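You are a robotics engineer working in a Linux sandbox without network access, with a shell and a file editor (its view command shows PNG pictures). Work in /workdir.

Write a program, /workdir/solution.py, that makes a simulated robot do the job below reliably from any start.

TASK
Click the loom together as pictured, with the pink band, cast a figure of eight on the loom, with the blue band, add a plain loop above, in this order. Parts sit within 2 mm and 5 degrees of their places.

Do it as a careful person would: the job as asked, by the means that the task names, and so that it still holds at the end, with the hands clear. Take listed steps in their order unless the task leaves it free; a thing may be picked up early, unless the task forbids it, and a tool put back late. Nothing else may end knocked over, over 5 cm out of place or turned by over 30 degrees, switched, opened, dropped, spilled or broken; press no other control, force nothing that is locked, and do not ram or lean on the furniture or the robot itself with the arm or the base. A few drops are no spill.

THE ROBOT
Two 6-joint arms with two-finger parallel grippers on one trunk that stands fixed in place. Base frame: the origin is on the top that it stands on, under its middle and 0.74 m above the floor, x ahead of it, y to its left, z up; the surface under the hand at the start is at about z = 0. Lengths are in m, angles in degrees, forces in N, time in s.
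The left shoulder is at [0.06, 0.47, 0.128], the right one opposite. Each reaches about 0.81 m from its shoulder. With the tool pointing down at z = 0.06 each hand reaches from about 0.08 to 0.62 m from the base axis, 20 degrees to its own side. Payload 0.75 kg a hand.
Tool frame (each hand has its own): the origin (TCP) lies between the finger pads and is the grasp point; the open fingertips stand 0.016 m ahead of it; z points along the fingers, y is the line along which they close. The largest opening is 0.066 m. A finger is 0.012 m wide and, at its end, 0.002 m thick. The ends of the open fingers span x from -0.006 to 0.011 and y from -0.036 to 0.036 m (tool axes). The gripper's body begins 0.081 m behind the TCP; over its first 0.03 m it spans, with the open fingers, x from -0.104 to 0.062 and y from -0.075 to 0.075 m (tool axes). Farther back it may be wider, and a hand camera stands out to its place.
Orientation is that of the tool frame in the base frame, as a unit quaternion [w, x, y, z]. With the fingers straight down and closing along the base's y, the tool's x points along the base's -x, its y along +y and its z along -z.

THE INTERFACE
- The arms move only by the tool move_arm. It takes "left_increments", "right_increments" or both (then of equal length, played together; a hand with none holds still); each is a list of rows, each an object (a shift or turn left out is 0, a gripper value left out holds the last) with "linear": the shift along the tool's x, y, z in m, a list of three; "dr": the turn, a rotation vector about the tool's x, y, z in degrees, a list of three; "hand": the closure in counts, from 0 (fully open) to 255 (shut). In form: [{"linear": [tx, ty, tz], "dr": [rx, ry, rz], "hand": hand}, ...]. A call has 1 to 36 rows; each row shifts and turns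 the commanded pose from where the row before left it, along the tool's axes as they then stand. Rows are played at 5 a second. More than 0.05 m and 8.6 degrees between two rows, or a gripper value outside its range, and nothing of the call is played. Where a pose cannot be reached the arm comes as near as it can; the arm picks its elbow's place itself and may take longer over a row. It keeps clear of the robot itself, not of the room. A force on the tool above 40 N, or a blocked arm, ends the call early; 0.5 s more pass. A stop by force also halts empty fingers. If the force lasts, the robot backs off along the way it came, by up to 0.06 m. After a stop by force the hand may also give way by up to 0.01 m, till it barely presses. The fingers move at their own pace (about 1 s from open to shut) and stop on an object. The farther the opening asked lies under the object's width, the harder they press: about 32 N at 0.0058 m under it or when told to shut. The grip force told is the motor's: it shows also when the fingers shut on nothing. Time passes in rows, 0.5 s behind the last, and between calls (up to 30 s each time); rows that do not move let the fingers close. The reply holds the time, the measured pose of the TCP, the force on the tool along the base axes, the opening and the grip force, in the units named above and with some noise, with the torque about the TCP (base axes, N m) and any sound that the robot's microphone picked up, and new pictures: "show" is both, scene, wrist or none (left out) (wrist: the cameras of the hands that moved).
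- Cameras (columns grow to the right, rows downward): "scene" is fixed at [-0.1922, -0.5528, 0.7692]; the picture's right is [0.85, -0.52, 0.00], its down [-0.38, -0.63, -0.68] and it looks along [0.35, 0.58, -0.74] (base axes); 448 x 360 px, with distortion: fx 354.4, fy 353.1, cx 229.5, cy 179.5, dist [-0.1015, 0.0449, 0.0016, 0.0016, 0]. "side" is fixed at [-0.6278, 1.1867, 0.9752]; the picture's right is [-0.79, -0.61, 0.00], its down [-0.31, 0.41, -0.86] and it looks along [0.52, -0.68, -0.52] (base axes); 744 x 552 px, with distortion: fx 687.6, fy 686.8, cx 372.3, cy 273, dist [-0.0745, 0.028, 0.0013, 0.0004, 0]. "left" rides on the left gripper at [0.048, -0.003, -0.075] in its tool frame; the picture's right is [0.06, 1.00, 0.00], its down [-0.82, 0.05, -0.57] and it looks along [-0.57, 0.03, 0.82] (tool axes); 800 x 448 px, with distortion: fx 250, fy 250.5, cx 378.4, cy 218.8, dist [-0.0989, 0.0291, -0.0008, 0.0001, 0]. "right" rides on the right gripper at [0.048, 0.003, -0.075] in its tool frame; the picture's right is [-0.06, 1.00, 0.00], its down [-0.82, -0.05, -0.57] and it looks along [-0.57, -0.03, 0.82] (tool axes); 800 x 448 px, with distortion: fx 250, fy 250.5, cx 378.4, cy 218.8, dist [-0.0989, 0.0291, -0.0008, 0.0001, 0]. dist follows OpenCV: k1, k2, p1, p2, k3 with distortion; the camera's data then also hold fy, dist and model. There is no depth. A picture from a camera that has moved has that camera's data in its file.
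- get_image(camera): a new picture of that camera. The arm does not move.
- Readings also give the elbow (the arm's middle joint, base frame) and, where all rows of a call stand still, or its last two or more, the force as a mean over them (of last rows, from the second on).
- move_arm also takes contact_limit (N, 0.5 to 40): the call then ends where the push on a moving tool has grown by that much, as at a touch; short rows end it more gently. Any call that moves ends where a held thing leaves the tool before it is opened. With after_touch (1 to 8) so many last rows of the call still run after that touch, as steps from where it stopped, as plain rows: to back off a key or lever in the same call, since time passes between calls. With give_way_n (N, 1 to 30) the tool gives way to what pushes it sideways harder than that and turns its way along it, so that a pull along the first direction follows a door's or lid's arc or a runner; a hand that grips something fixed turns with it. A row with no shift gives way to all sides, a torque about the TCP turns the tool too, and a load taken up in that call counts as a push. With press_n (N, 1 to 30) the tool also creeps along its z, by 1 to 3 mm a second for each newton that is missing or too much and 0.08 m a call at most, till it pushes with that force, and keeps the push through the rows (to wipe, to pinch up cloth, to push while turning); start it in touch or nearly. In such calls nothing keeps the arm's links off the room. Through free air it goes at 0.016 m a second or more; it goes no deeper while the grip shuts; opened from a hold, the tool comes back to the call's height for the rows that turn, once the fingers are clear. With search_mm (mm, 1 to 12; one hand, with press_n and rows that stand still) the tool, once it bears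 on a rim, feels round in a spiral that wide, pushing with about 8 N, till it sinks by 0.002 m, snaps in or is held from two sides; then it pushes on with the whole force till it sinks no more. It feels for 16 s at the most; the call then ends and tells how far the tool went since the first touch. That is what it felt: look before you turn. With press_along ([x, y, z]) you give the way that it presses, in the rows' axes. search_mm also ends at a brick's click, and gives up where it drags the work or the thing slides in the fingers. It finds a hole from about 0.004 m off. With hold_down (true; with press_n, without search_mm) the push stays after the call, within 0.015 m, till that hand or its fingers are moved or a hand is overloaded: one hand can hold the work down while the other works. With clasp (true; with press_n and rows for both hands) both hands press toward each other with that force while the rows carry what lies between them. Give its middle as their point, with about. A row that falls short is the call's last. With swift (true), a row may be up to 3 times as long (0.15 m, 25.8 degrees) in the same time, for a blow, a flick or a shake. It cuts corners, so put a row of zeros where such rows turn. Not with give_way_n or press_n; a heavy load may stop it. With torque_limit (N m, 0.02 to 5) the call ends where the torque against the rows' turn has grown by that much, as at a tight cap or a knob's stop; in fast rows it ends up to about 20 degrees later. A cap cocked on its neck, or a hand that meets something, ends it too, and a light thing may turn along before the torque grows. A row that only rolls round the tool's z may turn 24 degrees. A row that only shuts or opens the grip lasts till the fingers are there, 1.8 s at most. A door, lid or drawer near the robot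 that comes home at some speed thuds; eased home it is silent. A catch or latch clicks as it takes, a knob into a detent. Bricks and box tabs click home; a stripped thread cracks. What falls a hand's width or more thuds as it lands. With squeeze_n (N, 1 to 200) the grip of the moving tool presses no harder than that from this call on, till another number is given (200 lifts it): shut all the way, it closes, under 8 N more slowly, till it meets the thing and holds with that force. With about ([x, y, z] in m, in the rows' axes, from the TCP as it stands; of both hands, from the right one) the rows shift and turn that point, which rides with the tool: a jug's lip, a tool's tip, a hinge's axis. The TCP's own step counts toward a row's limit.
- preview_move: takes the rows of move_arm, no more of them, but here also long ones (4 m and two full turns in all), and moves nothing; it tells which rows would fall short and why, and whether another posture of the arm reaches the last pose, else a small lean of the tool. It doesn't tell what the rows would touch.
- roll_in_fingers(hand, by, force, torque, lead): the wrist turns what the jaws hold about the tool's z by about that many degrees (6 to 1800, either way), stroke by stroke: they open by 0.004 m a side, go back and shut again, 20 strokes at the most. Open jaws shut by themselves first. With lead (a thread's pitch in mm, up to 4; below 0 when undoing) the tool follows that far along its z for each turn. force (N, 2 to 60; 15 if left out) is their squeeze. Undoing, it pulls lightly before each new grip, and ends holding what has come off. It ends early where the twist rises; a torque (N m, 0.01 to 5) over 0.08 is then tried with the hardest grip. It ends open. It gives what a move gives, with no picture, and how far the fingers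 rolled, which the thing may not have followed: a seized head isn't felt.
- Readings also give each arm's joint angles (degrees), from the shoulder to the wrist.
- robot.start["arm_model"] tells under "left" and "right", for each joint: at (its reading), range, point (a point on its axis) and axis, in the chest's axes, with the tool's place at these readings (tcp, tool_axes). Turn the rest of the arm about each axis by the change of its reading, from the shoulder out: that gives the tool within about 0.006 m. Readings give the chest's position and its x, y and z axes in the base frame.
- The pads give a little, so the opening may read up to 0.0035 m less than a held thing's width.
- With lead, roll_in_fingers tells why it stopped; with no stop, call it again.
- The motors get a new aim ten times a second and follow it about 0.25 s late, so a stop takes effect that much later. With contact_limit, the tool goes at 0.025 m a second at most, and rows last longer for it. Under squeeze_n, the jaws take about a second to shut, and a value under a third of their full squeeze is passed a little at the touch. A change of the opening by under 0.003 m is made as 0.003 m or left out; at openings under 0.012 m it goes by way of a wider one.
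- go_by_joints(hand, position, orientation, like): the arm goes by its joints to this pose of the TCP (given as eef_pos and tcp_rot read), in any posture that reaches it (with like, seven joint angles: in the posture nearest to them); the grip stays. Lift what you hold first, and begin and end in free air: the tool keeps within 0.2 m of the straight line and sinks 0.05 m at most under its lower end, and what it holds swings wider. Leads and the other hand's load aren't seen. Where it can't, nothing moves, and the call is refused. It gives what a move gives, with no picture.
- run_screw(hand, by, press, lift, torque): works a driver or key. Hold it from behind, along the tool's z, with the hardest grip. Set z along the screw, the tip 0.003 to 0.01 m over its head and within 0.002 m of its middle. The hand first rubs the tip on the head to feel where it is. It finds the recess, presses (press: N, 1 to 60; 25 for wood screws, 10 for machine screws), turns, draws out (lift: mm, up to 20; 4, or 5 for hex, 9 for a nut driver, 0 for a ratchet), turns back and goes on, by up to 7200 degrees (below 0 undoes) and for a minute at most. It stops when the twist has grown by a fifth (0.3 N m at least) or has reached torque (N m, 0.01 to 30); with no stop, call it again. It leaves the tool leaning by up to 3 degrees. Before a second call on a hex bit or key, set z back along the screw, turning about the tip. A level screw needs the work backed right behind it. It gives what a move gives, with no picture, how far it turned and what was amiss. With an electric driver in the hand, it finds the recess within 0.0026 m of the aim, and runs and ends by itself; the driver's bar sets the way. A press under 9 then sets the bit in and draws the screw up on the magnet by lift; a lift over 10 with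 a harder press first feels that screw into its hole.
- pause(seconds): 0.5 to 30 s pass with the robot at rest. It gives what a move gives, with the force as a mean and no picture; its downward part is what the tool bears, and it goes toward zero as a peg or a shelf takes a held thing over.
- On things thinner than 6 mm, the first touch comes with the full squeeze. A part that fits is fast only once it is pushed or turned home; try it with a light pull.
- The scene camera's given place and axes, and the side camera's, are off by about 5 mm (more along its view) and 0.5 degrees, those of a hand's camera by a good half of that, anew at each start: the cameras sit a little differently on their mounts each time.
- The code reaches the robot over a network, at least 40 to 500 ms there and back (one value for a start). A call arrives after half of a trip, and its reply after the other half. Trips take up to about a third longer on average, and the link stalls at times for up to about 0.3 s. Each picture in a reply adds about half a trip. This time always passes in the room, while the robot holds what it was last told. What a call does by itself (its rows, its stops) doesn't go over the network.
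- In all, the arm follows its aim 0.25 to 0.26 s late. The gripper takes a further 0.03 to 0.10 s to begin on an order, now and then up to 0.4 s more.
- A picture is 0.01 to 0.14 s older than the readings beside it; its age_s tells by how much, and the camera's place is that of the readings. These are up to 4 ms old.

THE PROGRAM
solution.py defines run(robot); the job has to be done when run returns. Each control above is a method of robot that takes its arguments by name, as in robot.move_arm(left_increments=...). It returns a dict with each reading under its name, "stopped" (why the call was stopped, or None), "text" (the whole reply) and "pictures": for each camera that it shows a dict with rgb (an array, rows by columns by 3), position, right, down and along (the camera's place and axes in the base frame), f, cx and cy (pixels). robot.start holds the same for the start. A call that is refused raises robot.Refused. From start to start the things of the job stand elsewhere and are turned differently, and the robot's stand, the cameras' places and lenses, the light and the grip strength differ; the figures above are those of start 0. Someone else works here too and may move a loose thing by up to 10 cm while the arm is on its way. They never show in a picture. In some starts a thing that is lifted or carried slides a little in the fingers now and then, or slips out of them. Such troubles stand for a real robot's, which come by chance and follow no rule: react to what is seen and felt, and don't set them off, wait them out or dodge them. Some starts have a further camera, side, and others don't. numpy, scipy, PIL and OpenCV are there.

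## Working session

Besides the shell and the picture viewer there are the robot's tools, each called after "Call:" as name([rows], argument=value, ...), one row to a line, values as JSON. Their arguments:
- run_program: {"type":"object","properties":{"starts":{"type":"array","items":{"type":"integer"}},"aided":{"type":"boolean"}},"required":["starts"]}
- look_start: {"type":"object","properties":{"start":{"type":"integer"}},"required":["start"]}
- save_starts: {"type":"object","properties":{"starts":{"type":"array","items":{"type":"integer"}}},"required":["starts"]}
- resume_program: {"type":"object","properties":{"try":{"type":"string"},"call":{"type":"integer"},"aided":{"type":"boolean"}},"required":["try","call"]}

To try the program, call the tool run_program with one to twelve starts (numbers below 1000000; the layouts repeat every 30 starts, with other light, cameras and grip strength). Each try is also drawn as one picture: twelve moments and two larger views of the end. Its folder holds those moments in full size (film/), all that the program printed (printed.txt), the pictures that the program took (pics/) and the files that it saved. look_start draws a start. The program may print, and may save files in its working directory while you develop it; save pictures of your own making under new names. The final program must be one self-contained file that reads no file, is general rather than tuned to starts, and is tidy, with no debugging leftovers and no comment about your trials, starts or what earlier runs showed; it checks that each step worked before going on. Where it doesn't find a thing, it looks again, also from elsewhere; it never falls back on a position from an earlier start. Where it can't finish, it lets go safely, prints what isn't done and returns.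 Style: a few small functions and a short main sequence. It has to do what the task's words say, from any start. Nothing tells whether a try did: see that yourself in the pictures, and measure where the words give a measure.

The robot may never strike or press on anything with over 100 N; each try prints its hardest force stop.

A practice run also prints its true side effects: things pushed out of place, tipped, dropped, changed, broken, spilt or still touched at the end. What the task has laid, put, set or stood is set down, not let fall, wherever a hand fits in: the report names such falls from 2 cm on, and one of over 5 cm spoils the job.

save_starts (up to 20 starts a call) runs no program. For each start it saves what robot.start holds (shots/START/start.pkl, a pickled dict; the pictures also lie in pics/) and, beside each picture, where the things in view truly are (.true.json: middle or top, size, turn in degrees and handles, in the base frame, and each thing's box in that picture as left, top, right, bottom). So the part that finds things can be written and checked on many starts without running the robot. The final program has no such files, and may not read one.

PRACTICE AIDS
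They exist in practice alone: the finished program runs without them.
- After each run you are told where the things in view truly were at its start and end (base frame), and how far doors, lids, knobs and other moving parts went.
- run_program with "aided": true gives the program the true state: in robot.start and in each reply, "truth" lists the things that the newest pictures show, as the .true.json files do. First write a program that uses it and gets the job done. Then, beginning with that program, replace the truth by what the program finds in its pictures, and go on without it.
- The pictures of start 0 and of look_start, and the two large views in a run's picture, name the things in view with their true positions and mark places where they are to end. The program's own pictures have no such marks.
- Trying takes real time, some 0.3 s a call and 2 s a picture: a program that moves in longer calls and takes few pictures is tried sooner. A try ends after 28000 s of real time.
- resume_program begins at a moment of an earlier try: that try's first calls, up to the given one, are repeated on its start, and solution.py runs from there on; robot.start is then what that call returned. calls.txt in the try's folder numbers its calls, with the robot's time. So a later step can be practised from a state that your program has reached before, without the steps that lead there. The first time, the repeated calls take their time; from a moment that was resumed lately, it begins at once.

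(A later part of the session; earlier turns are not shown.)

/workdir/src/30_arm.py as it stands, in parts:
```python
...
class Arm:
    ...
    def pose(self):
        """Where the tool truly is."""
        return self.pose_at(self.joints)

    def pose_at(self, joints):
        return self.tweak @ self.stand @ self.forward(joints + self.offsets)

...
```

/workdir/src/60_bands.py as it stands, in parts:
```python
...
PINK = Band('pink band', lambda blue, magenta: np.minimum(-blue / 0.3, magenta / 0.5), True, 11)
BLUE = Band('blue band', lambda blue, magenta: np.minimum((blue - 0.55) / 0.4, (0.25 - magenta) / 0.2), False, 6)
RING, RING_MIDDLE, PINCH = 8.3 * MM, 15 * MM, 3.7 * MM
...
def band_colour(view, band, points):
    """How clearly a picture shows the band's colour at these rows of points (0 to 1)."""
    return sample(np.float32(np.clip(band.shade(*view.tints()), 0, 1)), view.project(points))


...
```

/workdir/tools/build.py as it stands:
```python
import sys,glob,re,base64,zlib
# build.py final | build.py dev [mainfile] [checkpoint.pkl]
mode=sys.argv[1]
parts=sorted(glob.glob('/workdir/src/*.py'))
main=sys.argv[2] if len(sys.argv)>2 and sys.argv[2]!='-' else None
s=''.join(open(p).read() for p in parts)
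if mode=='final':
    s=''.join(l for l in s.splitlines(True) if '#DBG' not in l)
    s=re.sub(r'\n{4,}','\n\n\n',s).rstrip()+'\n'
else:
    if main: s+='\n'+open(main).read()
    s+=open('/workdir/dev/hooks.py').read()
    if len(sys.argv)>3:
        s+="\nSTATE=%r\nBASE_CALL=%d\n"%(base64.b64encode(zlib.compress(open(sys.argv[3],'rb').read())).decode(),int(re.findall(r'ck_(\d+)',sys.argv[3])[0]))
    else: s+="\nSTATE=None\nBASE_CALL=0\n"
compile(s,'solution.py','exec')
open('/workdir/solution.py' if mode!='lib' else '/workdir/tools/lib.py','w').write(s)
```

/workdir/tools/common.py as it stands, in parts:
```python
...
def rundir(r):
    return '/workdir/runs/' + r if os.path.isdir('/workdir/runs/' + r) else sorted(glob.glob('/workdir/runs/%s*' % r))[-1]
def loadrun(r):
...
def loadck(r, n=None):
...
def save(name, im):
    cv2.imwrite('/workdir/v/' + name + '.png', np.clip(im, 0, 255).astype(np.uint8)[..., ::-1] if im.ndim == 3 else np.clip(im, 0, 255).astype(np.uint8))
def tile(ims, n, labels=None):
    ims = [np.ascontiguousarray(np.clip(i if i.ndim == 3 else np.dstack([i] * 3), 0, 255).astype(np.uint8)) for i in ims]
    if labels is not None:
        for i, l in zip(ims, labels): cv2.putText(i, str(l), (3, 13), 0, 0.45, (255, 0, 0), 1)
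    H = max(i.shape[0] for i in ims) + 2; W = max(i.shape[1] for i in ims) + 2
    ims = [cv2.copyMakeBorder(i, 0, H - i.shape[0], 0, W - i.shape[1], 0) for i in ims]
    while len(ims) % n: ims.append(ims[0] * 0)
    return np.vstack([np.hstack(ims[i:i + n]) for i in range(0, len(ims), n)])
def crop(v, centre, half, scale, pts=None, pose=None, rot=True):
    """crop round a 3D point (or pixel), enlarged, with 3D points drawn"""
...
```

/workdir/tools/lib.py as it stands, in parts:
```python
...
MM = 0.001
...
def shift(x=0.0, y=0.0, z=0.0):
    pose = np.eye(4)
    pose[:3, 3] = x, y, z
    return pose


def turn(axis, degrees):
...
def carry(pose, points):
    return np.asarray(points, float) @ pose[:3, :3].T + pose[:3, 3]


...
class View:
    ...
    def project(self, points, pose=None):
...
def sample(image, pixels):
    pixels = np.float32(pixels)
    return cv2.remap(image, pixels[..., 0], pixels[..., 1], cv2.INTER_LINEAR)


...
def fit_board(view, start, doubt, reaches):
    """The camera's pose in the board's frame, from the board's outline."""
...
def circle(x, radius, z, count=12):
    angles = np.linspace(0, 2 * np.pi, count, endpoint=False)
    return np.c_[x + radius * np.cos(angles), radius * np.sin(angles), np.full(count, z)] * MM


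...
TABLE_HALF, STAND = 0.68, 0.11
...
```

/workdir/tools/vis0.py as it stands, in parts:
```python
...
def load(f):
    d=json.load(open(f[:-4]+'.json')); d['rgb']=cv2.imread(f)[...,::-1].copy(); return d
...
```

```bash
cd /workdir && for s in 0 9 11; do echo == $s; grep -n -A200 "^pink band" runs/046_start$s/dbg.txt | grep -v "steer\|tweak\|strands" | cut -c1-170 | head -24; done
```

```text
== 0
193:pink band right 15 -180 [ 16.7 -90. ]
194-  ring r38 0.65 [-0.13 24.3 ]
195-  ring r39 0.71 [-0.35 24.27]
196-  down 5 [-0.17 -0.3   0.44] [0.15 0.2  0.03] [-0.3 -1.   0.7]
198-  ck band in hand 871
219-    on l44 pink band [ 2.  -0.2 -1.1 -1.3 -1.5 -1.7 -2.1 -2.2 -2.3] [2.  5.2 4.6 3.  2.2 2.6 3.4 4.  5.4]
230-    on l47 pink band [ 0.  -0.2 -0.2 -0.1 -0.1  0.  -0.1  0.3  0.5] [5.6 4.4 2.8 2.2 3.8 5.6 7.4 8.2 9.4]
234-    on l48 pink band [ 0.   0.  -0.2 -0.2 -0.2 -0.1 -0.2  0.   0.2] [5.2 4.  2.4 2.4 4.  5.8 7.2 7.6 7.6]
235-  ck before the blue loop 922
236-blue band right 15 -180 [ 16.7 -90. ]
237-  ring r41 0.57 [ -0.5  -26.25]
238-  ring r42 0.61 [ -0.58 -27.  ]
239-  down 6 [-0.67 -0.34  0.45] [-0.22  0.21 -0.05] [-0.1 -0.9  0.9]
241-  ck band in hand 953
265-    on l54 blue band [-1.9  1.2  1.1  1.   1.   0.9  0.9  0.8  0.7] [ 1.   8.   8.6  9.2  9.6 10.2 10.6 11.2 11.8]
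269-    on l55 blue band [-0.3  1.8  1.4  1.1  0.9  0.9  0.7  0.5  0.4] [0.6 6.  6.  6.2 6.2 6.2 7.  7.8 8. ]
270-    on l55 pink band [0.3 1.5 0.9 0.6 1.  1.4 0.  0.  0. ] [5.4 1.4 1.  0.8 1.2 1.2 0.  0.  0. ]
== 9
254:pink band right 30 -180 [ 16.7 -90. ]
255-  ring r25 0.59 [ 0.2  25.12]
256-  ring r26 0.6 [ 0.16 24.66]
257-  down 4 [-0.49  0.33  0.12] [ 0.02  0.06 -0.18] [-3.5 -6.1  3.2]
259-  ck band in hand 1209
280-    on l79 pink band [ 0.2 -0.5 -0.7 -0.8 -0.9 -0.8 -0.8 -0.7 -0.8] [5.2 5.4 3.  2.  3.4 5.2 6.8 7.8 8.8]
284-    on l80 pink band [ 2.1  0.  -0.3 -0.4 -0.5 -0.4 -0.4 -0.2 -0.1] [1.8 5.6 3.4 2.  3.  4.8 6.8 7.6 7.8]
285-  ck before the blue loop 1245
286-blue band right 30 -180 [ 16.7 -90. ]
287-  ring r28 0.71 [ -0.09 -27.22]
288-  ring r29 0.63 [ -0.09 -26.81]
289-  down 3 [-1.21 -1.04 -1.68] [-0.57  0.77  0.01] [-2.2 -1.9  0.2]
290-  down 0 [-1.86 -1.57 -0.09] [-0.19  0.44  0.44] [ 3.2  5.3 -1.5]
291-  down 4 [-0.32 -0.34  0.25] [-0.17  0.28  0.28] [-1.3 -1.1  1.4]
293-  ck band in hand 1278
308-    on l83 blue band [-4.8 -0.4 -0.5 -0.5 -0.5 -0.5 -0.5 -0.6 -0.5] [ 0.   9.6  9.8 10.2 10.6 11.  11.4 11.6 11.8]
312-    on l84 blue band [ 0.  -0.3 -0.2 -0.2 -0.2 -0.1  0.1  0.   0. ] [0.  9.  8.8 8.8 8.8 9.  8.6 8.4 8. ]
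313-    on l84 pink band [ 2.5 -0.1 -0.4 -0.4 -0.3 -0.2  1.7  1.9  0. ] [0.6 4.2 2.8 2.  3.4 4.4 1.4 1.  0. ]
== 11
195:pink band right 15 -180 [ 16.7 -90. ]
196-  ring r38 0.53 [ 0.3  24.67]
197-  ring r39 0.65 [ 0.17 23.93]
198-  down 3 [-0.8   0.09 -0.67] [-0.33  0.21  0.25] [0.3 1.7 0.6]
200-  ck band in hand 917
236-    on l53 pink band [ 0.1 -0.1  0.5  0.4  0.3  0.2  0.   0.2  0.2] [6.2 4.2 2.2 3.2 4.2 6.  7.2 8.4 9.6]
240-    on l54 pink band [ 0.   0.   0.1  0.  -0.1 -0.1 -0.1 -0.1  0. ] [5.6 4.4 2.2 2.8 4.2 5.8 7.4 7.8 7.6]
241-  ck before the blue loop 965
242-blue band right 15 -180 [ 16.7 -90. ]
243-  ring r41 0.42 [  0.   -27.02]
244-  ring r42 0.53 [  0.  -28.3]
245-  down 3 [ 0.06 -0.51  0.28] [-0.2   0.53 -0.13] [-2.3 -2.3 -0.4]
247-  ck band in hand 992
262-    on l57 blue band [4.4 0.2 0.3 0.4 0.5 0.6 0.7 0.9 0.9] [ 0.8  9.6  9.8 10.4 10.6 10.8 11.  11.4 11.8]
266-    on l58 pink band [-2.1  0.3  0.2  0.3  0.2  0.3  0.3  2.4  2.2] [0.2 3.4 2.4 2.6 4.  4.6 5.  0.8 0.4]
```

```bash
cd /workdir && cat > tools/bands.py <<'E'
"""bands.py run:name,run:name ... [scale ncol]: crops round the two pegs from several runs"""
from common import *
scale=float(sys.argv[2]) if len(sys.argv)>2 else 4; n=int(sys.argv[3]) if len(sys.argv)>3 else 4
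half=eval(sys.argv[4]) if len(sys.argv)>4 else (42,45)
ims=[];labels=[];cache={}
for it in sys.argv[1].split(','):
    r,k=it.split(':')
    if r not in cache: cache={r:loadrun(r)}
    log,V=cache[r]; A=log['extra']['A']
    pts=carry(A,np.concatenate([circle(x,3.3,0) for x in (0,20)]))
    ims.append(crop(V[k],carry(A,[0.010,0,-0.003]),half,scale,pts)); labels.append(it)
save('a',tile(ims,n,labels))
E
python tools/bands.py 046_start0:l48,046_start0:l54,046_start0:l55,046_start9:l80,046_start9:l84,046_start11:l58,046_start3:l35,046_start5:l47,046_start8:l37,046_start17:l69,046_start21:l97,046_start21:l103
```

```text
(no output)
```

View /workdir/v/a.png

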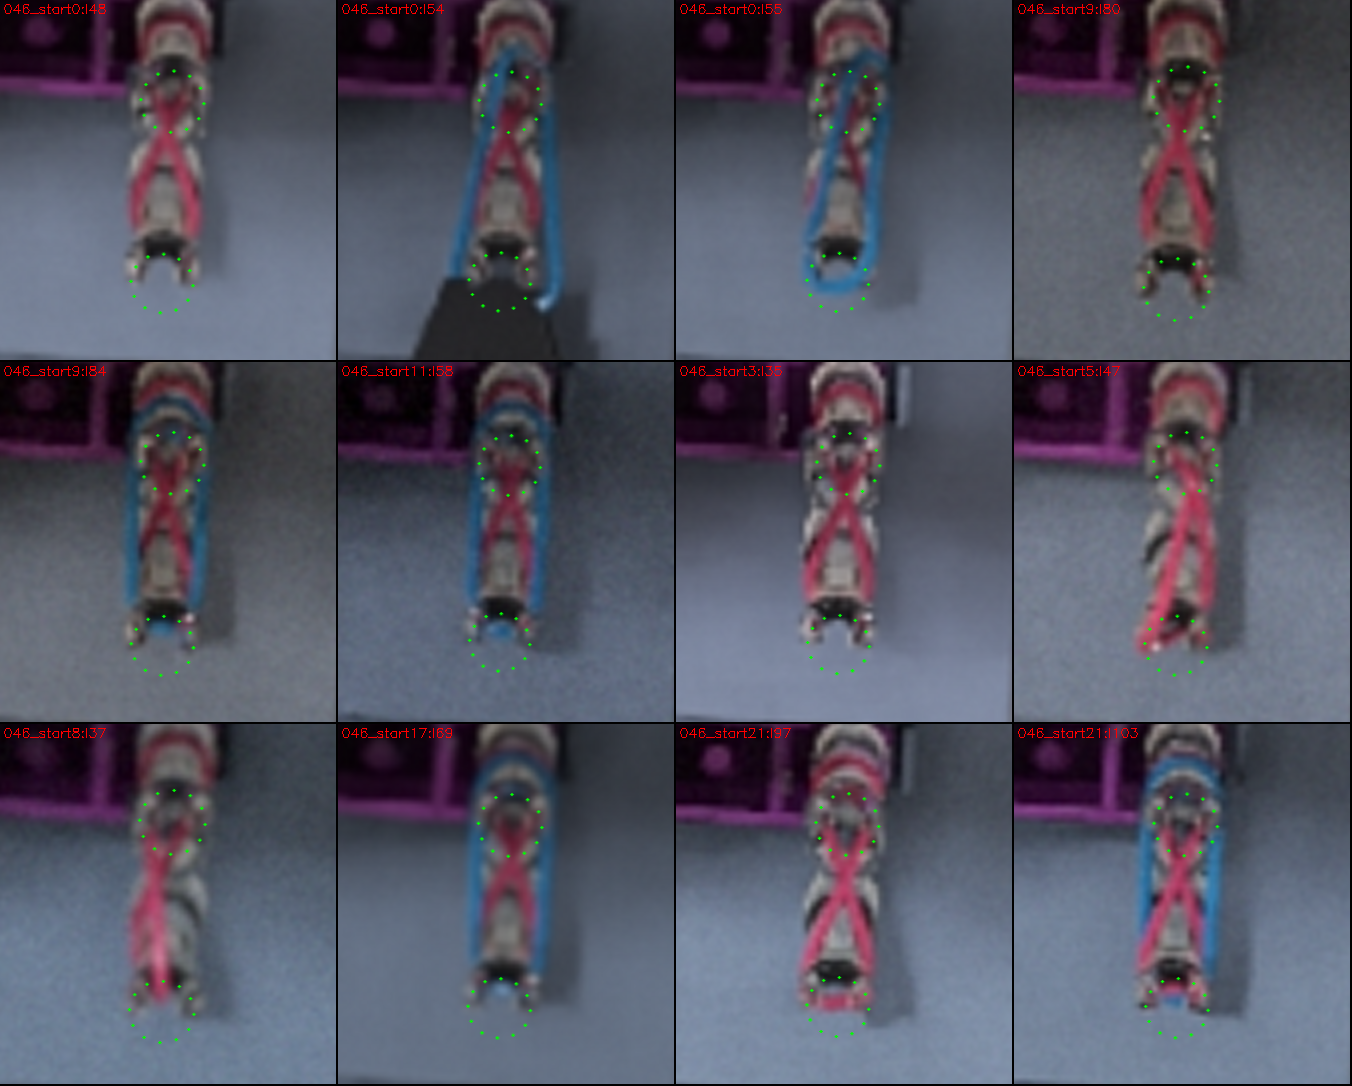

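```bash
cd /workdir && for s in 5 8 21; do echo == $s; grep -n -A400 "^pink band" runs/046_start$s/dbg.txt | grep -v "tweak" | cut -c1-130 | tail -n 26 | head -$([ $s = 21 ] && echo 0 || echo 26); done; grep -n -A400 "^pink band" runs/046_start21/dbg.txt | grep -v "tweak" | grep -B14 -A5 "on l96" | cut -c1-130
```

```text
== 5
197-  down 4 [ 0.27 -0.14 -0.81] [-0.23  0.19  0.26] [-2.3 -2.5 -0.5]
199-  ck band in hand 785
200-    steer (3, 30, 0) 0.0 [-0.22 -0.37 -0.51] [-0.1  0.2  1.6]
201-    steer (3, 14, 0) 0.0 [-0.22  0.05 -0.96] [ 1.9  1.8 -1.1]
203-    strands l43 pink band -2 9 1.0 [-7.2  9.2]
204-    steer (1, 3, 0) -1.0 [-0.86 -0.06  0.09] [ 1.4 -0.7 -0.6]
205-    steer (10, 3, 0) -1.0 [ 0.48 -0.3   0.02] [-0.2 -0.4  0. ]
206-    steer (18, 4, np.float64(0.0)) 0.0 [-1.04 -0.36  0.35] [ 1.7  3.  -1.6]
207-    steer (18, 4, np.float64(0.3333333333333333)) 0.0 [-0.57  0.26  0.73] [ 1.5  1.9 -0.5]
208-    steer (18, 4, np.float64(0.6666666666666666)) 0.0 [-0.12 -0.26  0.14] [ 3.6  3.5 -2.2]
209-    steer (18, 4, np.float64(1.0)) 0.0 [0.   0.3  0.21] [ 0.1  0.7 -3.2]
210-    steer (27, 4, 1) 0.0 [-0.26 -0.91 -0.88] [ 2.9  4.7 -2.6]
211-    strands l44 pink band 20 2 1.0 [-5.8  3.8]
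212-    strands l44 pink band 3.5 -3 1.0 [-3.2  2.8]
213-    steer (27.0, 4, 1) 1.3 [-0.49 -0.28  0.14] [ 1.5  1.4 -1. ]
214-    strands l45 pink band 20 2 1.0 [-4.2  5.4]
215-    strands l45 pink band 3.5 -3 1.0 [-3.4  3.2]
216-    steer (27.0, np.float64(-1.0), 1) 1.3 [ 0.45  0.32 -0.2 ] [0.5 1.4 2.6]
217-    steer (27.0, np.float64(-4.333333333333334), 1) 1.3 [ 0.25  0.01 -0.42] [-1.  -0.7  0.4]
218-    steer (27.0, np.float64(-7.666666666666667), 1) 1.3 [-0.28  0.03  0.79] [-0.1 -0.2  1.9]
219-    steer (27.0, np.float64(-11.0), 1) 1.3 [-0.34  0.22  0.99] [-1.4  0.6  3.1]
220-    on l46 pink band [-0.5 -0.4  0.   0.1  0.2  0.4  1.   1.1  1.4] [5.8 5.2 4.4 3.  2.4 3.6 4.8 6.2 7.6]
221-    steer (32, -10, 1) 1.3 [ 0.19  0.02 -0.84] [ 2.8  2.8 -2.3]
222-    steer (38, -5, 1) 1.3 [-0.12 -0.44 -0.62] [ 3.2  3.7 -1.7]
223-    steer (38, 20, 1) 1.3 [ 1.17  0.17 -1.67] [-0.7  0.5 -2.7]
224-    on l47 pink band [-1.6  0.2  0.8  1.2  1.1  0.8  1.1  0.9  0.7] [1.6 3.6 2.4 2.8 3.8 4.4 5.  5.8 6.2]
== 8
250-    steer (27.0, np.float64(-7.666666666666667), 1) 0.0 [0.32 0.09 0.13] [-0.9  0.5 -0.7]
251-    steer (27.0, np.float64(-11.0), 1) 0.0 [-0.28 -0.24 -0.68] [1.5 0.3 2.8]
252-    on l31 pink band [ 0.1  1.5 -1.3 -1.6 -1.9 -2.  -2.4 -2.5 -2.5] [5.4 1.8 5.4 4.  3.  2.4 2.4 3.  3.8]
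253-    steer (27.0, 4, 1) 0.0 [0.18 0.64 0.14] [ 0.7  2.  -2.2]
254-    strands l32 pink band 20 2 1.0 [-3.8  4.8]
255-    strands l32 pink band 3.5 -3 0.98 [-2.8  3. ]
256-    steer (27.0, np.float64(-1.0), 1) 0.0 [ 0.07  0.12 -0.39] [-0.8  0.3 -0.7]
257-    steer (27.0, np.float64(-4.333333333333334), 1) 0.0 [-0.62  0.27 -0.32] [1.4 0.  1.1]
258-    steer (27.0, np.float64(-7.666666666666667), 1) 0.0 [-0.21 -0.1   0.22] [1.1 0.8 2. ]
259-    steer (27.0, np.float64(-11.0), 1) 0.0 [ 0.09 -0.03  0.28] [0.4 0.6 2.4]
260-    on l33 pink band [ 2.7  1.5 -0.9 -1.2 -1.3 -1.4 -1.8 -1.8 -1.8] [1.  2.2 5.  3.6 2.6 2.4 3.2 4.  4.8]
261-    steer (27.0, 4, 1) 0.0 [-0.05  0.66 -0.72] [ 0.   1.6 -4. ]
262-    strands l34 pink band 20 2 0.99 [-3.8  5.4]
263-    strands l34 pink band 3.5 -3 1.0 [-2.4  2.6]
264-    steer (27.0, 4, 1) -1.1 [ 0.34  0.06 -0.39] [ 1.2  2.1 -0.5]
265-    strands l35 pink band 20 2 0.99 [-4.8  3.6]
266-    strands l35 pink band 3.5 -3 0.99 [-3.  3.]
267-    steer (27.0, np.float64(-1.0), 1) -1.1 [ 0.42 -0.15  0.32] [0.7 0.5 0.5]
268-    steer (27.0, np.float64(-4.333333333333334), 1) -1.1 [-0.06  0.5  -0.55] [ 0.5 -0.9  1.2]
269-    steer (27.0, np.float64(-7.666666666666667), 1) -1.1 [-0.11 -0.36 -0.13] [-0.2  1.2  3.3]
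270-    steer (27.0, np.float64(-11.0), 1) -1.1 [ 0.09  0.15 -0.99] [ 0.7 -1.   3.2]
271-    on l36 pink band [-2.3 -0.3 -0.8 -1.  -1.  -1.1 -1.3 -1.3 -1.3] [1.8 5.  4.  2.4 2.  3.4 4.6 5.4 6.6]
272-    steer (32, -10, 1) -1.1 [-0.25  0.11  0.47] [ 2.9  2.3 -2. ]
273-    steer (38, -5, 1) -1.1 [-0.2  -1.06  0.37] [ 2.5  2.2 -2.2]
274-    steer (38, 20, 1) -1.1 [ 0.78 -0.17 -0.38] [ 0.4  0.4 -3. ]
275-    on l37 pink band [ 0.   0.2 -0.8 -1.1 -1.2 -1.4 -1.8 -1.8 -1.5] [0.  4.4 4.4 3.  2.4 2.8 3.2 3.6 3.8]
== 21
391-    steer (18, 4, np.float64(0.0)) 0.0 [ 1.02 -0.77 -1.29] [-1.3 -0.3  0.1]
392-    steer (27, 4, 0) 0.0 [-0.62 -0.3  -0.75] [ 2.5  5.2 -3.2]
393-    strands l93 pink band 20 2 1.0 [-5.8  2.4]
394-    strands l93 pink band 3.5 -3 1.0 [-4.   3.2]
395-    steer (27.0, 4, 0) 2.3 [0.56 0.36 0.12] [ 1.5  3.9 -1.9]
396-    strands l94 pink band 20 2 1.0 [-3.  5.]
397-    strands l94 pink band 3.5 -3 1.0 [-1.4  3.4]
398-    steer (27.0, 4, 0) 0.9 [-0.25 -0.55  0.53] [-0.6  0.4  0.1]
399-    strands l95 pink band 20 2 1.0 [-4.8  3.6]
400-    strands l95 pink band 3.5 -3 1.0 [-3.6  2.8]
401-    steer (27.0, np.float64(-1.0), 0) 0.9 [-0.68  0.33  0.52] [-1.5 -0.9 -0.6]
402-    steer (27.0, np.float64(-4.333333333333334), 0) 0.9 [0.04 0.27 0.9 ] [ 2.2  3.2 -0.3]
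403-    steer (27.0, np.float64(-7.666666666666667), 0) 0.9 [0.23 0.68 0.86] [0.2 1.3 1.8]
404-    steer (27.0, np.float64(-11.0), 0) 0.9 [ 0.32 -0.11 -0.28] [-2.  -0.5  1. ]
405-    on l96 pink band [ 0.  -0.2  0.2  0.1  0.  -0.2 -0.3 -0.2 -0.2] [0.  5.2 3.6 2.2 3.2 5.2 7.  8.  8.4]
406-    steer (32, -10, 0) 0.9 [ 0.27  0.68 -1.41] [ 2.   5.1 -1.1]
407-    steer (38, -5, 0) 0.9 [-0.2  -0.27 -0.82] [ 2.5  4.7 -3. ]
408-    steer (38, 20, 0) 0.9 [ 1.9   0.38 -2.6 ] [-0.2  0.7 -3.3]
409-    on l97 pink band [ 0.  -0.1 -0.1 -0.1  0.  -0.1  0.   0.1 -0.1] [0.  5.8 5.4 3.4 2.4 3.8 5.6 6.6 7.4]
410-  ck before the blue loop 1359
```

```bash
cd /workdir && python tools/bands.py 046_start5:l43,046_start5:l44,046_start5:l45,046_start5:l46,046_start8:l32,046_start8:l33,046_start8:l35,046_start8:l36,046_start21:l95,046_start21:l96,046_start0:l52,046_start0:l53 3.6 4 "(46,52)"
```

```text
(no output)
```

View /workdir/v/a.png

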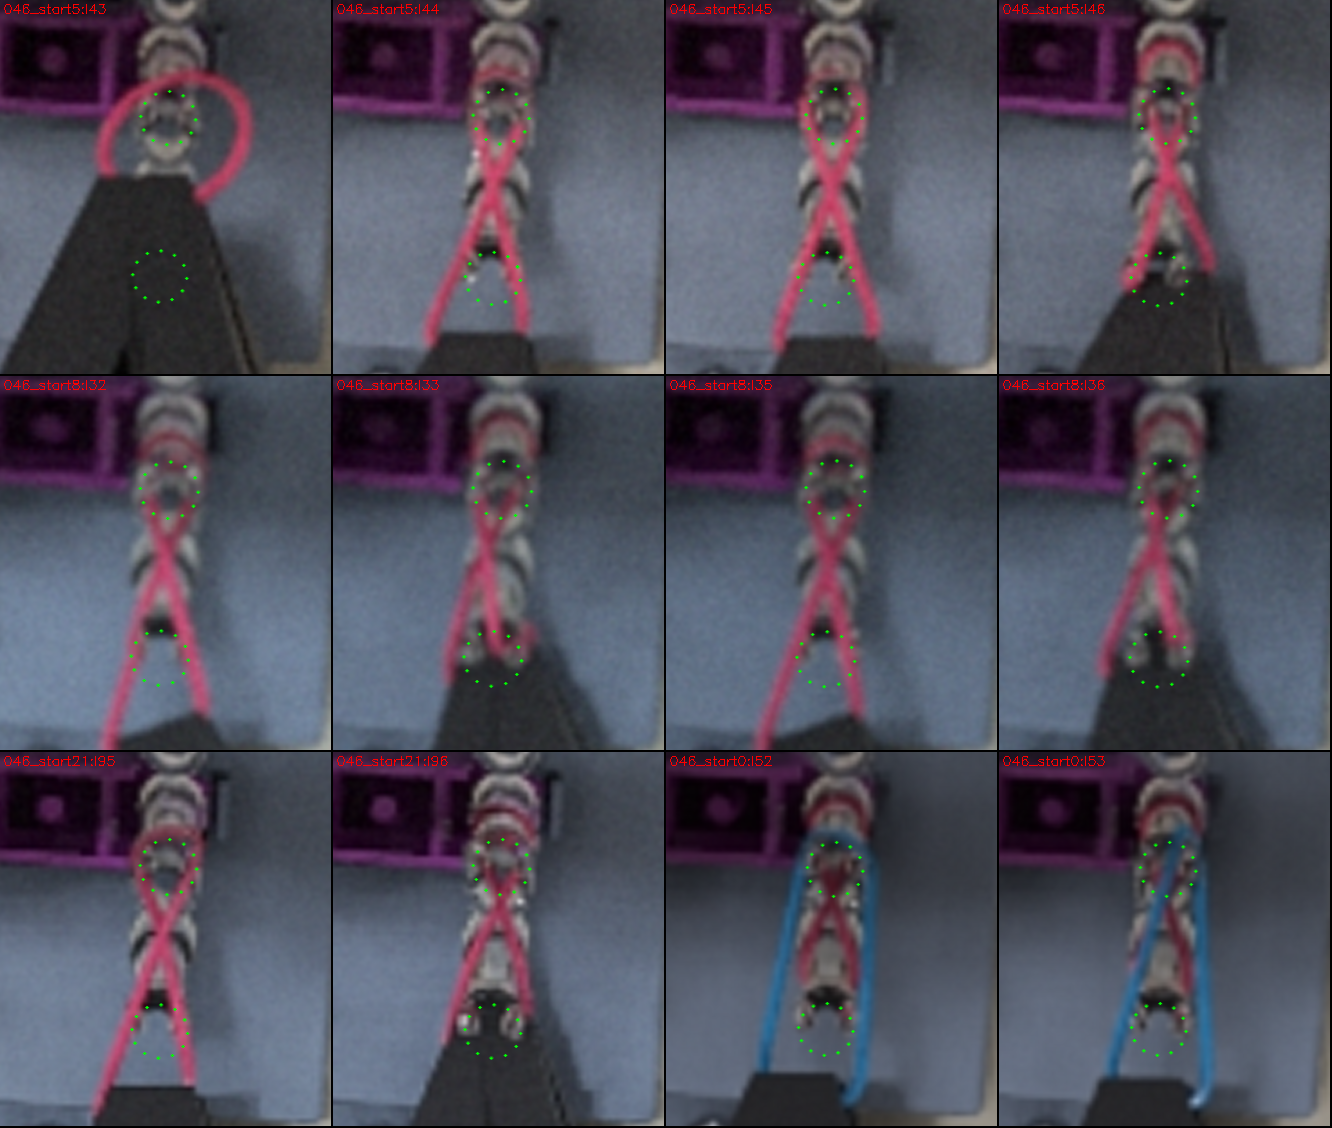

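```bash
cd /workdir && cat > tools/bt.py <<'E'
"""bt.py run first_view: band truth (peg frame) at each later view"""
from common import *
log,V=loadrun(sys.argv[1]); A=log['extra']['A']; T=dict(log['truth'])
on=False
for k,v in V.items():
    on|=k==sys.argv[2]
    if not on: continue
    out=[]
    for t in T.get(v.call,[]):
        if 'band' in t['name'] and 'stand' not in t['name']:
            if len(sys.argv)>3: print(t)
            c=t.get('middle',t.get('centre',t.get('top')))
            out.append('%s %s %s'%(t['name'][:4],(carry(inv(A),c)/MM).round(1),(np.array(t.get('size',[0]))/MM).round(0)))
    print(k,v.call,*out)
E
python tools/bt.py 046_start21 l103 1; python tools/bt.py 046_start21 l95;  python tools/bt.py 046_start9 l78; python tools/bt.py 046_start0 l46
```

```text
{'name': 'pink band', 'centre': [0.301, -0.031, 0.029], 'corners': [[0.299, -0.018, 0.028], [0.299, -0.042, 0.031], [0.304, -0.042, 0.03], [0.303, -0.017, 0.028]], 'top_z': 0.031}
{'name': 'blue band', 'centre': [0.302, -0.031, 0.03], 'corners': [[0.3, -0.017, 0.029], [0.299, -0.043, 0.03], [0.304, -0.043, 0.031], [0.304, -0.017, 0.029]], 'top_z': 0.031}
l103 1426 pink [11.7  1.3 -7.6] [0.] blue [11.7  2.3 -6.6] [0.]
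l95 1345 pink [17.7  1.2  3.4] [0.]
l96 1354 pink [17.7  1.2 -9.6] [0.]
l97 1359 pink [11.7  1.3 -6.6] [0.]
r28 1366 pink [11.7  1.3 -6.6] [0.] blue [-63.   95.5 -21.6] [0.]
r29 1369 pink [11.7  1.3 -6.6] [0.] blue [-63.   95.5 -21.6] [0.]
r30 1382 pink [11.7  1.3 -6.6] [0.] blue [ 3.7  4.3 28.4] [0.]
l98 1389 pink [11.7  1.3 -6.6] [0.] blue [ 1.7  2.3 10.4] [0.]
l99 1398 pink [11.7  1.3 -6.6] [0.] blue [22.7  0.2  2.4] [0.]
l100 1404 pink [11.7  1.3 -6.6] [0.] blue [-2.3  1.3 13.4] [0.]
l101 1412 pink [11.7  1.3 -6.6] [0.] blue [16.7  2.2  2.4] [0.]
l102 1421 pink [11.7  1.3 -7.6] [0.] blue [15.7  2.2 -5.6] [0.]
l103 1426 pink [11.7  1.3 -7.6] [0.] blue [11.7  2.3 -6.6] [0.]
l78 1229 pink [12.7  4.2  2.4] [0.]
l79 1240 pink [ 13.7   3.2 -10.6] [0.]
l80 1245 pink [  8.7   4.2 -11.6] [0.]
r28 1252 pink [  8.7   4.2 -11.6] [0.] blue [-66.8  96.8 -21.6] [0.]
r29 1255 pink [  8.7   4.2 -11.6] [0.] blue [-66.8  96.8 -21.6] [0.]
r30 1275 pink [  8.7   4.2 -11.6] [0.] blue [-2.3  1.1 28.4] [0.]
l81 1285 pink [  8.7   4.2 -11.6] [0.] blue [-3.3  3.1  9.4] [0.]
l82 1293 pink [  8.7   4.2 -11.6] [0.] blue [12.7  4.2  0.4] [0.]
l83 1299 pink [  8.7   4.2 -11.6] [0.] blue [12.7  3.2 -6.6] [0.]
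l84 1304 pink [  8.7   4.2 -11.6] [0.] blue [ 7.7  3.2 -6.6] [0.]
l46 908 pink [17.5  0.6  1.4] [0.]
l47 917 pink [ 17.5   1.6 -11.6] [0.]
l48 922 pink [ 13.5   1.6 -11.6] [0.]
r41 930 pink [ 13.5   1.6 -11.6] [0.] blue [-61.5  94.6 -21.6] [0.]
r42 933 pink [ 13.5   1.6 -11.6] [0.] blue [-61.5  94.6 -21.6] [0.]
r43 950 pink [ 13.5   1.6 -11.6] [0.] blue [ 0.5  3.6 25.4] [0.]
l49 960 pink [ 13.5   1.6 -11.6] [0.] blue [ 0.5  4.6 11.4] [0.]
l50 966 pink [ 13.5   1.6 -12.6] [0.] blue [16.5  1.6  1.4] [0.]
l51 972 pink [ 13.5   1.6 -12.6] [0.] blue [16.5  1.6  3.4] [0.]
l52 976 pink [ 13.5   1.6 -12.6] [0.] blue [16.5  0.6  2.4] [0.]
l53 978 pink [ 13.5   1.6 -12.6] [0.] blue [16.5  2.6  2.4] [0.]
l54 990 pink [ 13.5   1.6 -12.6] [0.] blue [16.5  2.6 -3.6] [0.]
l55 995 pink [ 13.5   1.6 -12.6] [0.] blue [11.5  2.6 -0.6] [0.]
```

```bash
cd /workdir && grep -A400 "^pink band" runs/046_start21/dbg.txt | grep -v "tweak\|steer" | cut -c1-130 | head -44
```

```text
pink band right 15 -180 [ 16.7 -90. ]
  ring r25 0.58 [-0.27 27.47]
  ring r26 0.63 [-0.27 30.47]
  down 4 [0.56 0.62 0.09] [-0.19 -0.26 -0.07] [-2.  -3.5  7.4]
  ck band in hand 1101
    strands l64 pink band -2 9 1.0 [-4.4  3. ]
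    strands l65 pink band 20 2 0.99 [-3. 12.]
    strands l65 pink band 3.5 -3 0.0 None
    strands l66 pink band -2 9 1.0 [-2.8 14. ]
    strands l67 pink band 20 2 1.0 [-5.   3.2]
    strands l67 pink band 3.5 -3 1.0 [-3.2  3.2]
    strands l68 pink band 20 2 1.0 [-4.2  4.2]
    strands l68 pink band 3.5 -3 1.0 [-3.2  1.4]
    on l69 pink band [-0.3  0.1  0.8  1.2  1.2  1.4  1.9  1.9  1.9] [5.8 5.4 4.8 4.  2.8 2.4 3.  3.4 4.2]
    strands l70 pink band 20 2 0.99 [-4.2  3.4]
    strands l70 pink band 3.5 -3 1.0 [-3.  3.]
    on l71 pink band [4.2 0.4 0.4 0.6 0.9 1.2 1.5 1.6 1.5] [1.2 7.6 6.8 5.2 3.8 2.8 3.  4.  5. ]
    strands l72 pink band 20 2 1.0 [-3.6  2.2]
    strands l72 pink band 3.5 -3 1.0 [-3.6  2.6]
    strands l73 pink band 20 2 1.0 [-4.   4.2]
    strands l73 pink band 3.5 -3 1.0 [-3.8  2.8]
    on l74 pink band [0.  0.6 1.1 1.4 1.8 2.  2.5 2.8 3.1] [0.  6.8 6.2 5.2 4.4 3.6 2.6 2.  2.6]
    strands l75 pink band 20 2 1.0 [-1.8  4.4]
    strands l75 pink band 3.5 -3 1.0 [-1.6  4.2]
    strands l76 pink band -2 9 1.0 [-5.6  1.2]
    strands l77 pink band 20 2 1.0 [-3.4  7.6]
    strands l77 pink band 3.5 -3 1.0 [-4.4  5. ]
    strands l78 pink band 20 2 1.0 [-6.2  4.8]
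    strands l78 pink band 3.5 -3 1.0 [-5.2  4.6]
    on l79 pink band [ 4.1 -0.1  0.   0.1  0.2  0.1  0.2  0.4  0.4] [ 1.   9.8 10.   9.8 10.  10.2 10.4 10.4 10.8]
    strands l80 pink band 20 2 1.0 [-6.   5.4]
    strands l80 pink band 3.5 -3 1.0 [-5.2  4.6]
    on l81 pink band [-1.3  0.8  0.7  0.8  0.6  0.5  0.3  0.2  0. ] [ 1.4  6.8  7.8  8.   8.4  9.   9.4 10.  10.4]
    strands l82 pink band 20 2 1.0 [-5.4  5.4]
    strands l82 pink band 3.5 -3 1.0 [-2.8  4.4]
    on l83 pink band [-1.3  0.9  0.8  0.8  0.7  0.6  0.4  0.4  0.2] [ 1.4  7.   8.   8.   8.6  9.2  9.6 10.  10.4]
    strands l84 pink band 20 2 1.0 [-5.4  5.4]
    strands l84 pink band 3.5 -3 1.0 [-2.6  4.2]
    on l85 pink band [-1.4  1.   0.8  0.8  0.7  0.6  0.4  0.4  0.2] [ 1.2  7.2  8.   8.   8.6  9.2  9.6 10.  10.4]
    strands l86 pink band 20 2 1.0 [-5.2  5.4]
    strands l86 pink band 3.5 -3 1.0 [-2.6  4.6]
    on l87 pink band [-1.3  1.1  0.9  0.9  0.8  0.7  0.5  0.4  0.3] [ 1.8  7.   7.8  7.8  8.4  9.   9.4 10.  10.2]
    strands l88 pink band -2 9 1.0 [-1.8 14.4]
    strands l89 pink band 20 2 0.99 [-8.6  4.4]
```

```bash
cd /workdir && python tools/bands.py $(python -c "print(','.join('046_start21:l%d'%i for i in (64,65,66,67,69,71,74,75,76,77,88,89,90,91,92,98,99,100)))") 2.4 6 "(48,56)"
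```

```text
(no output)
```

View /workdir/v/a.png

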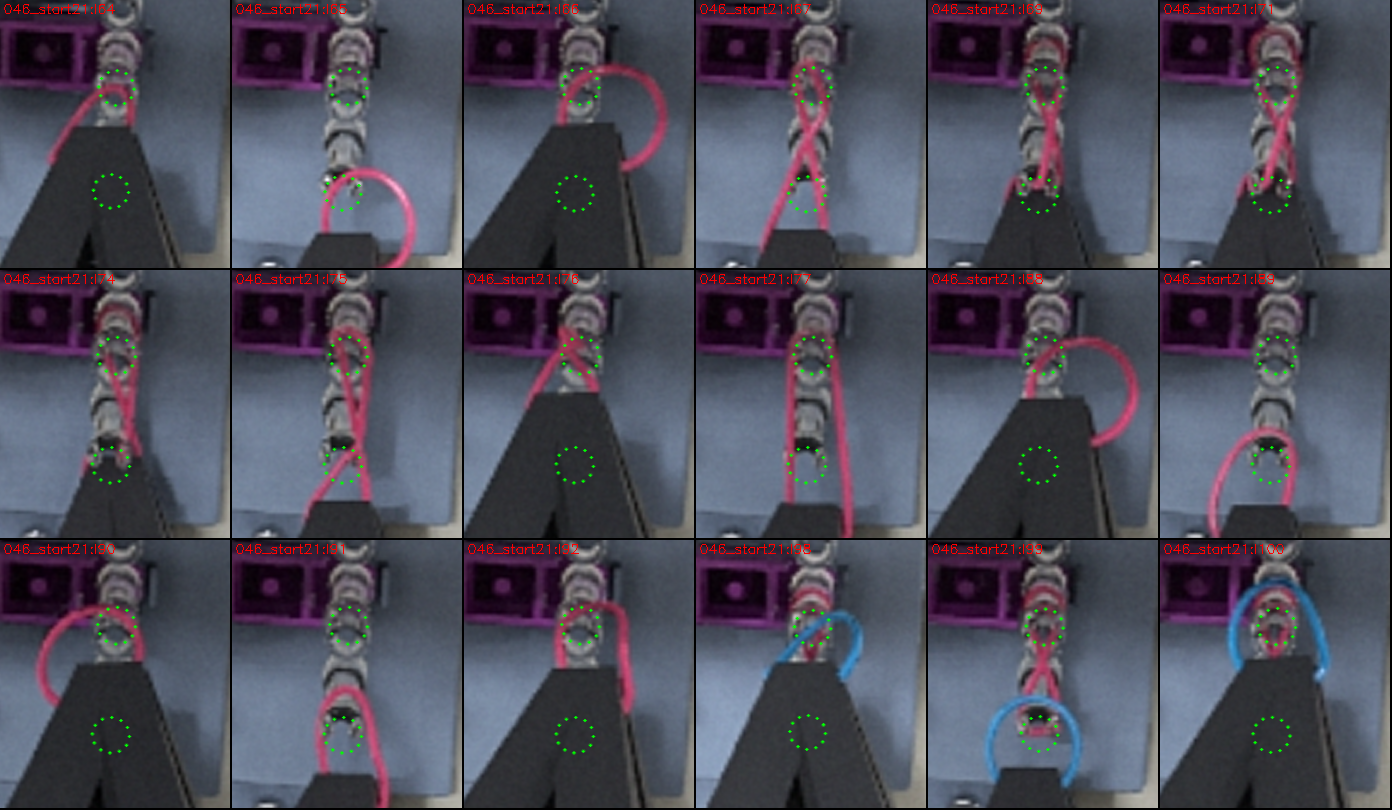

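```bash
cd /workdir && cat > tools/t70.py <<'E'
from common import *
ims=[];labels=[]
for r,ks in (('046_start21',('r25','r26','r28','r29')),('046_start0',('r38','r39','r41','r42'))):
    log,V=loadrun(r); sc=loadck(r)
    for k in ks:
        pts=np.concatenate([carry(sc.board@shift(STAND,y,RING_MIDDLE)@turn('y',90),circle(0,9.3,0,12)) for y in (.026,-.026)])
        ims.append(crop(V[k],carry(sc.board,[STAND,0,RING_MIDDLE]),(55,110),2.6,pts)); labels.append(r[4:]+k)
save('a',tile(ims,4,labels))
E
python tools/t70.py; python - <<'E'
import json,glob,numpy as np
o=[]
for s in range(30):
    f=glob.glob('/workdir/shots/%d/pics/*scene.true.json'%s)+glob.glob('/workdir/shots/%d/*scene.true.json'%s)
    T=json.load(open(f[0])); T=T if isinstance(T,list) else T.get('things',T)
    d={t['name']:t for t in T}
    if s==0: print(list(d))
    b=[v for k,v in d.items() if 'board' in k]
    if b and 'pink band' in d and 'blue band' in d:
        c=np.array(b[0].get('centre',b[0].get('top')))
        o.append(np.r_[(np.array(d['pink band']['centre'])-c)[:2],(np.array(d['blue band']['centre'])-c)[:2]]*1e3)
o=np.array(o); print(len(o),o.min(0),o.max(0))
E
```

```text
['cross piece', 'peg bar', 'loom board', 'cast-on chart', 'leaflet']
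3 [110.  26. 110. -26.] [110.  26. 110. -26.]
```

View /workdir/v/a.png

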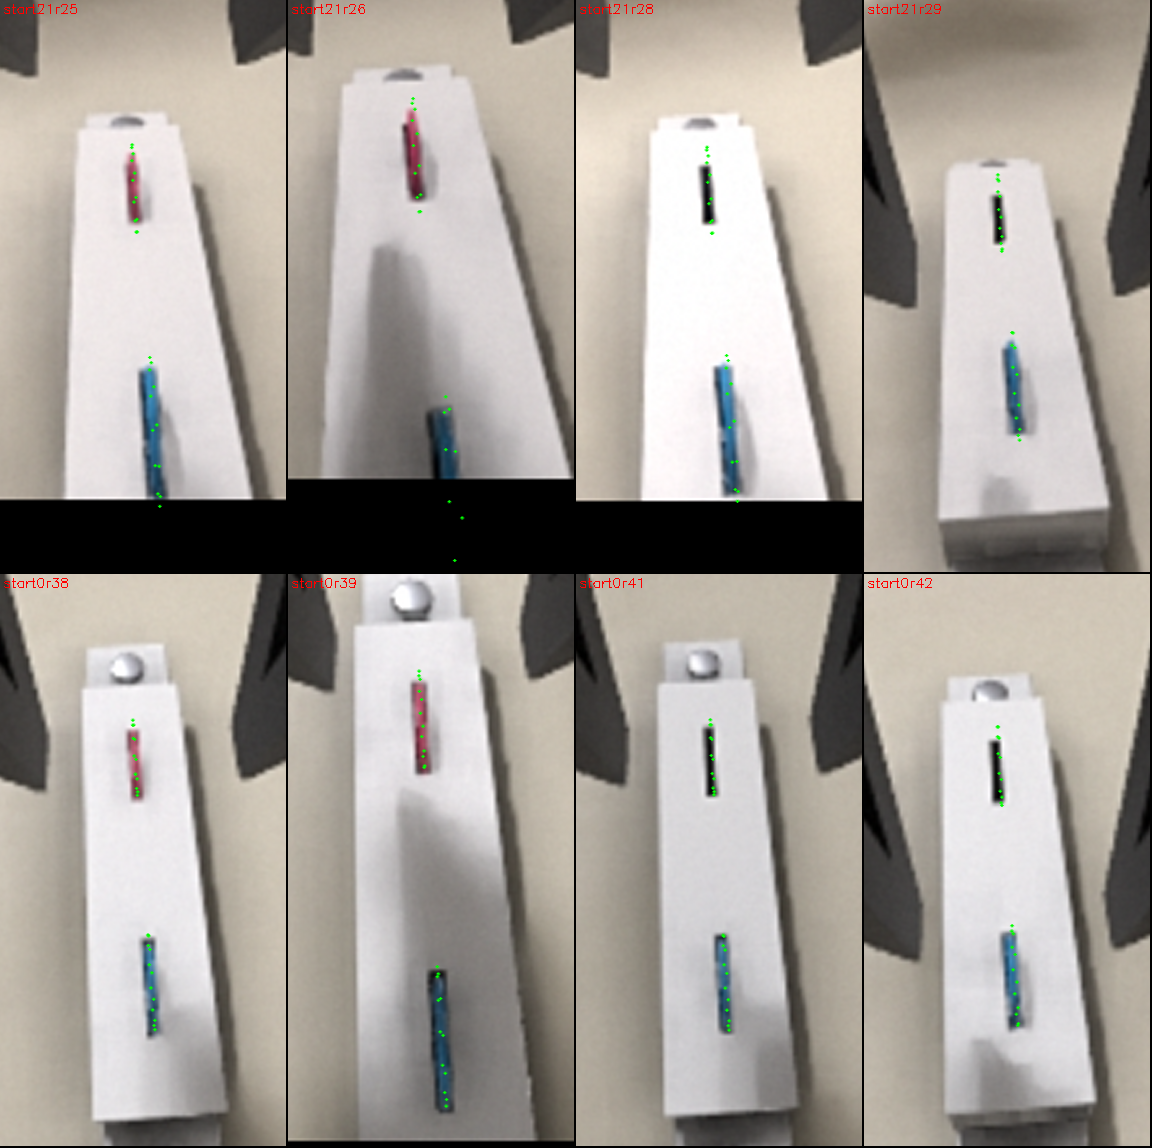

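```bash
cd /workdir && cat > tools/t71.py <<'E'
from common import *
ims=[];labels=[]
for r in ('046_start21','046_start0','046_start8'):
    log,V=loadrun(r); sc=loadck(r)
    c=carry(sc.board,[STAND,0,RING_MIDDLE]); cand=[]
    for k,v in list(V.items())[:70]:
        v.pose=v.arm.pose_at(v.joints)@v.arm.mount if v.call<170 else v.pose
        e=(v.pose[:3,3]-c)/MM; p=v.project(c)
        if 60<p[0]<740 and 40<p[1]<400 and abs(e[0])>50 and abs(e[1])<70 and norm(e)<190 and sample(v.free,p[None,None])[0,0]>0.9: cand.append((norm(e),k,e))
    for d,k,e in sorted(cand)[:2]:
        pts=np.concatenate([carry(sc.board@shift(STAND,y,RING_MIDDLE)@turn('y',90),circle(0,8.3,0,12)) for y in (.026,-.026)])
        ims.append(crop(V[k],c,(80,60),2.8,pts)); labels.append(r[4:]+k+str(e.round()))
save('a',tile(ims,3,labels))
E
python tools/t71.py
```

```text
(no output)
```

View /workdir/v/a.png

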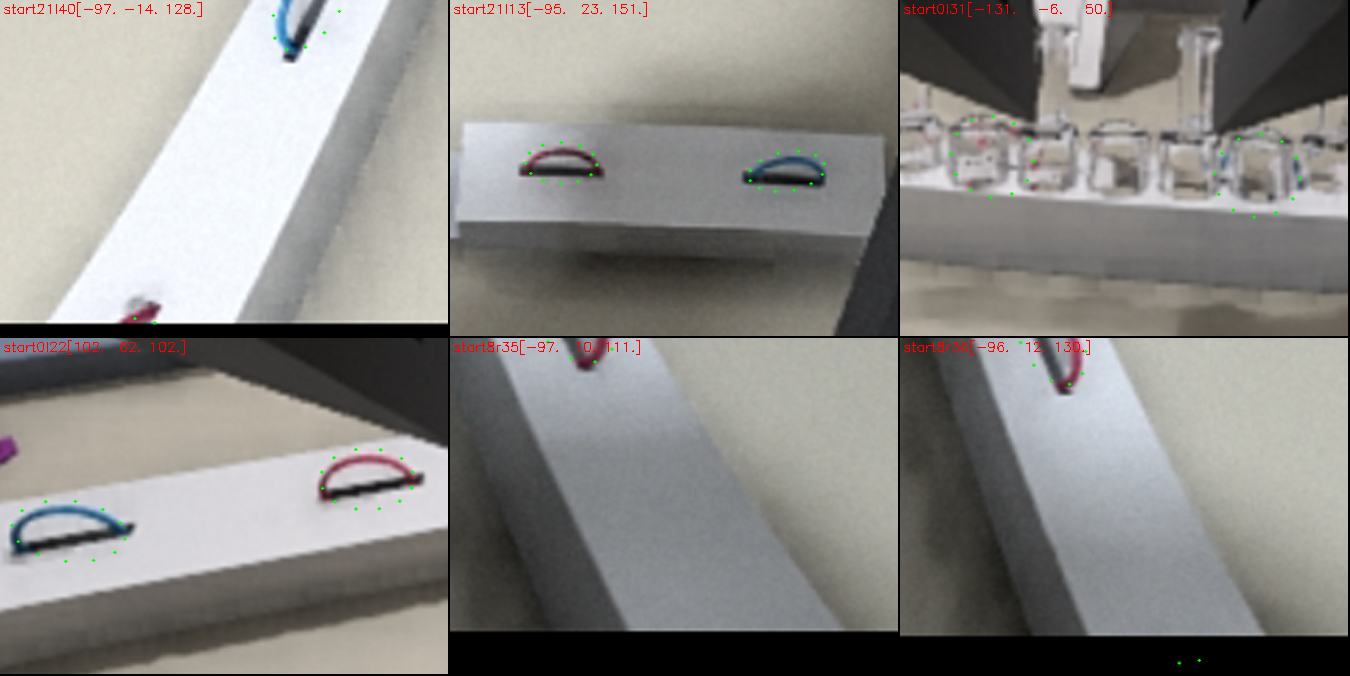

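```bash
cd /workdir && python tools/build.py lib >/dev/null; cat > tools/t72.py <<'E'
from common import *
import re
for s in (0,3,5,8,9,11,17,21):
    r='046_start%d'%s
    log,V=loadrun(r); sc=loadck(r); band=None; out=[]
    for l in open(rundir(r)+'/dbg.txt'):
        if l.startswith('pink band'): band=PINK
        if l.startswith('blue band'): band=BLUE
        m=re.match(r'  ring (\w+)',l)
        if m:
            v=V[m[1]]; y0=26 if band is PINK else -26
            ring=sc.board@shift(STAND,y0*MM,RING_MIDDLE)
            res=[]
            for R,ex in ((8.3,0),(8.3,1)):
                outline=carry(turn('y',90),circle(0,R,0,40)); outline=outline[outline[:,2]>-1e-5]
                places=np.mgrid[-3:3.1:0.25,-8:8:0.25,:1].reshape(3,-1).T*MM
                if ex:
                    # evenly spaced in the picture
                    e=(inv(ring)@v.pose)[:3,3]; d=outline-e; a=np.arctan2(d[:,1],-d[:,2]); t=np.linspace(a.min(),a.max(),30)
                    outline=np.c_[0*t,e[1]+np.tan(t)*(e[2]-4*MM),0*t+4*MM]
                sco=np.minimum(band_colour(v,band,carry(ring,places[:,None]+outline))*(3 if ex else 1),1).mean(1)
                res.append(places[sco>(0.93 if ex else 0.85)*sco.max()].mean(0)[1]/MM)
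            seen,_,cnt=fit_board(v,inv(sc.board)@v.pose,[1.]*3+[.1]*3,(8,4,3))
            out.append('%s %.1f %.1f b%d'%(m[1],*res,cnt))
    print(s,' | '.join(out))
E
python tools/t72.py
```

```text
0 r38 -3.7 -2.3 b41 | r39 -3.2 -1.9 b40 | r41 -1.2 -0.2 b42 | r42 -3.1 -0.9 b36
3 r48 -2.5 -1.1 b48 | r49 -2.3 -1.0 b45
5 r30 -5.0 -2.3 b49 | r31 -4.7 -2.2 b35
8 r65 -3.2 -1.0 b36 | r66 -1.9 -0.5 b35
9 r25 -6.0 -3.2 b44 | r26 -5.6 -2.7 b19 | r28 -4.0 -1.9 b52 | r29 -5.7 -3.0 b37
11 r38 -3.5 -2.1 b41 | r39 -3.5 -1.5 b35 | r41 -3.8 -0.7 b40 | r42 -3.6 -0.7 b35
17 r46 -4.5 -1.3 b37 | r47 -2.7 -1.7 b29 | r49 -1.5 -0.5 b35 | r50 -3.9 -1.4 b28
21 r25 -5.3 -1.6 b41 | r26 -5.0 -1.4 b15 | r28 -2.5 -0.7 b41 | r29 -4.7 -1.5 b33
```

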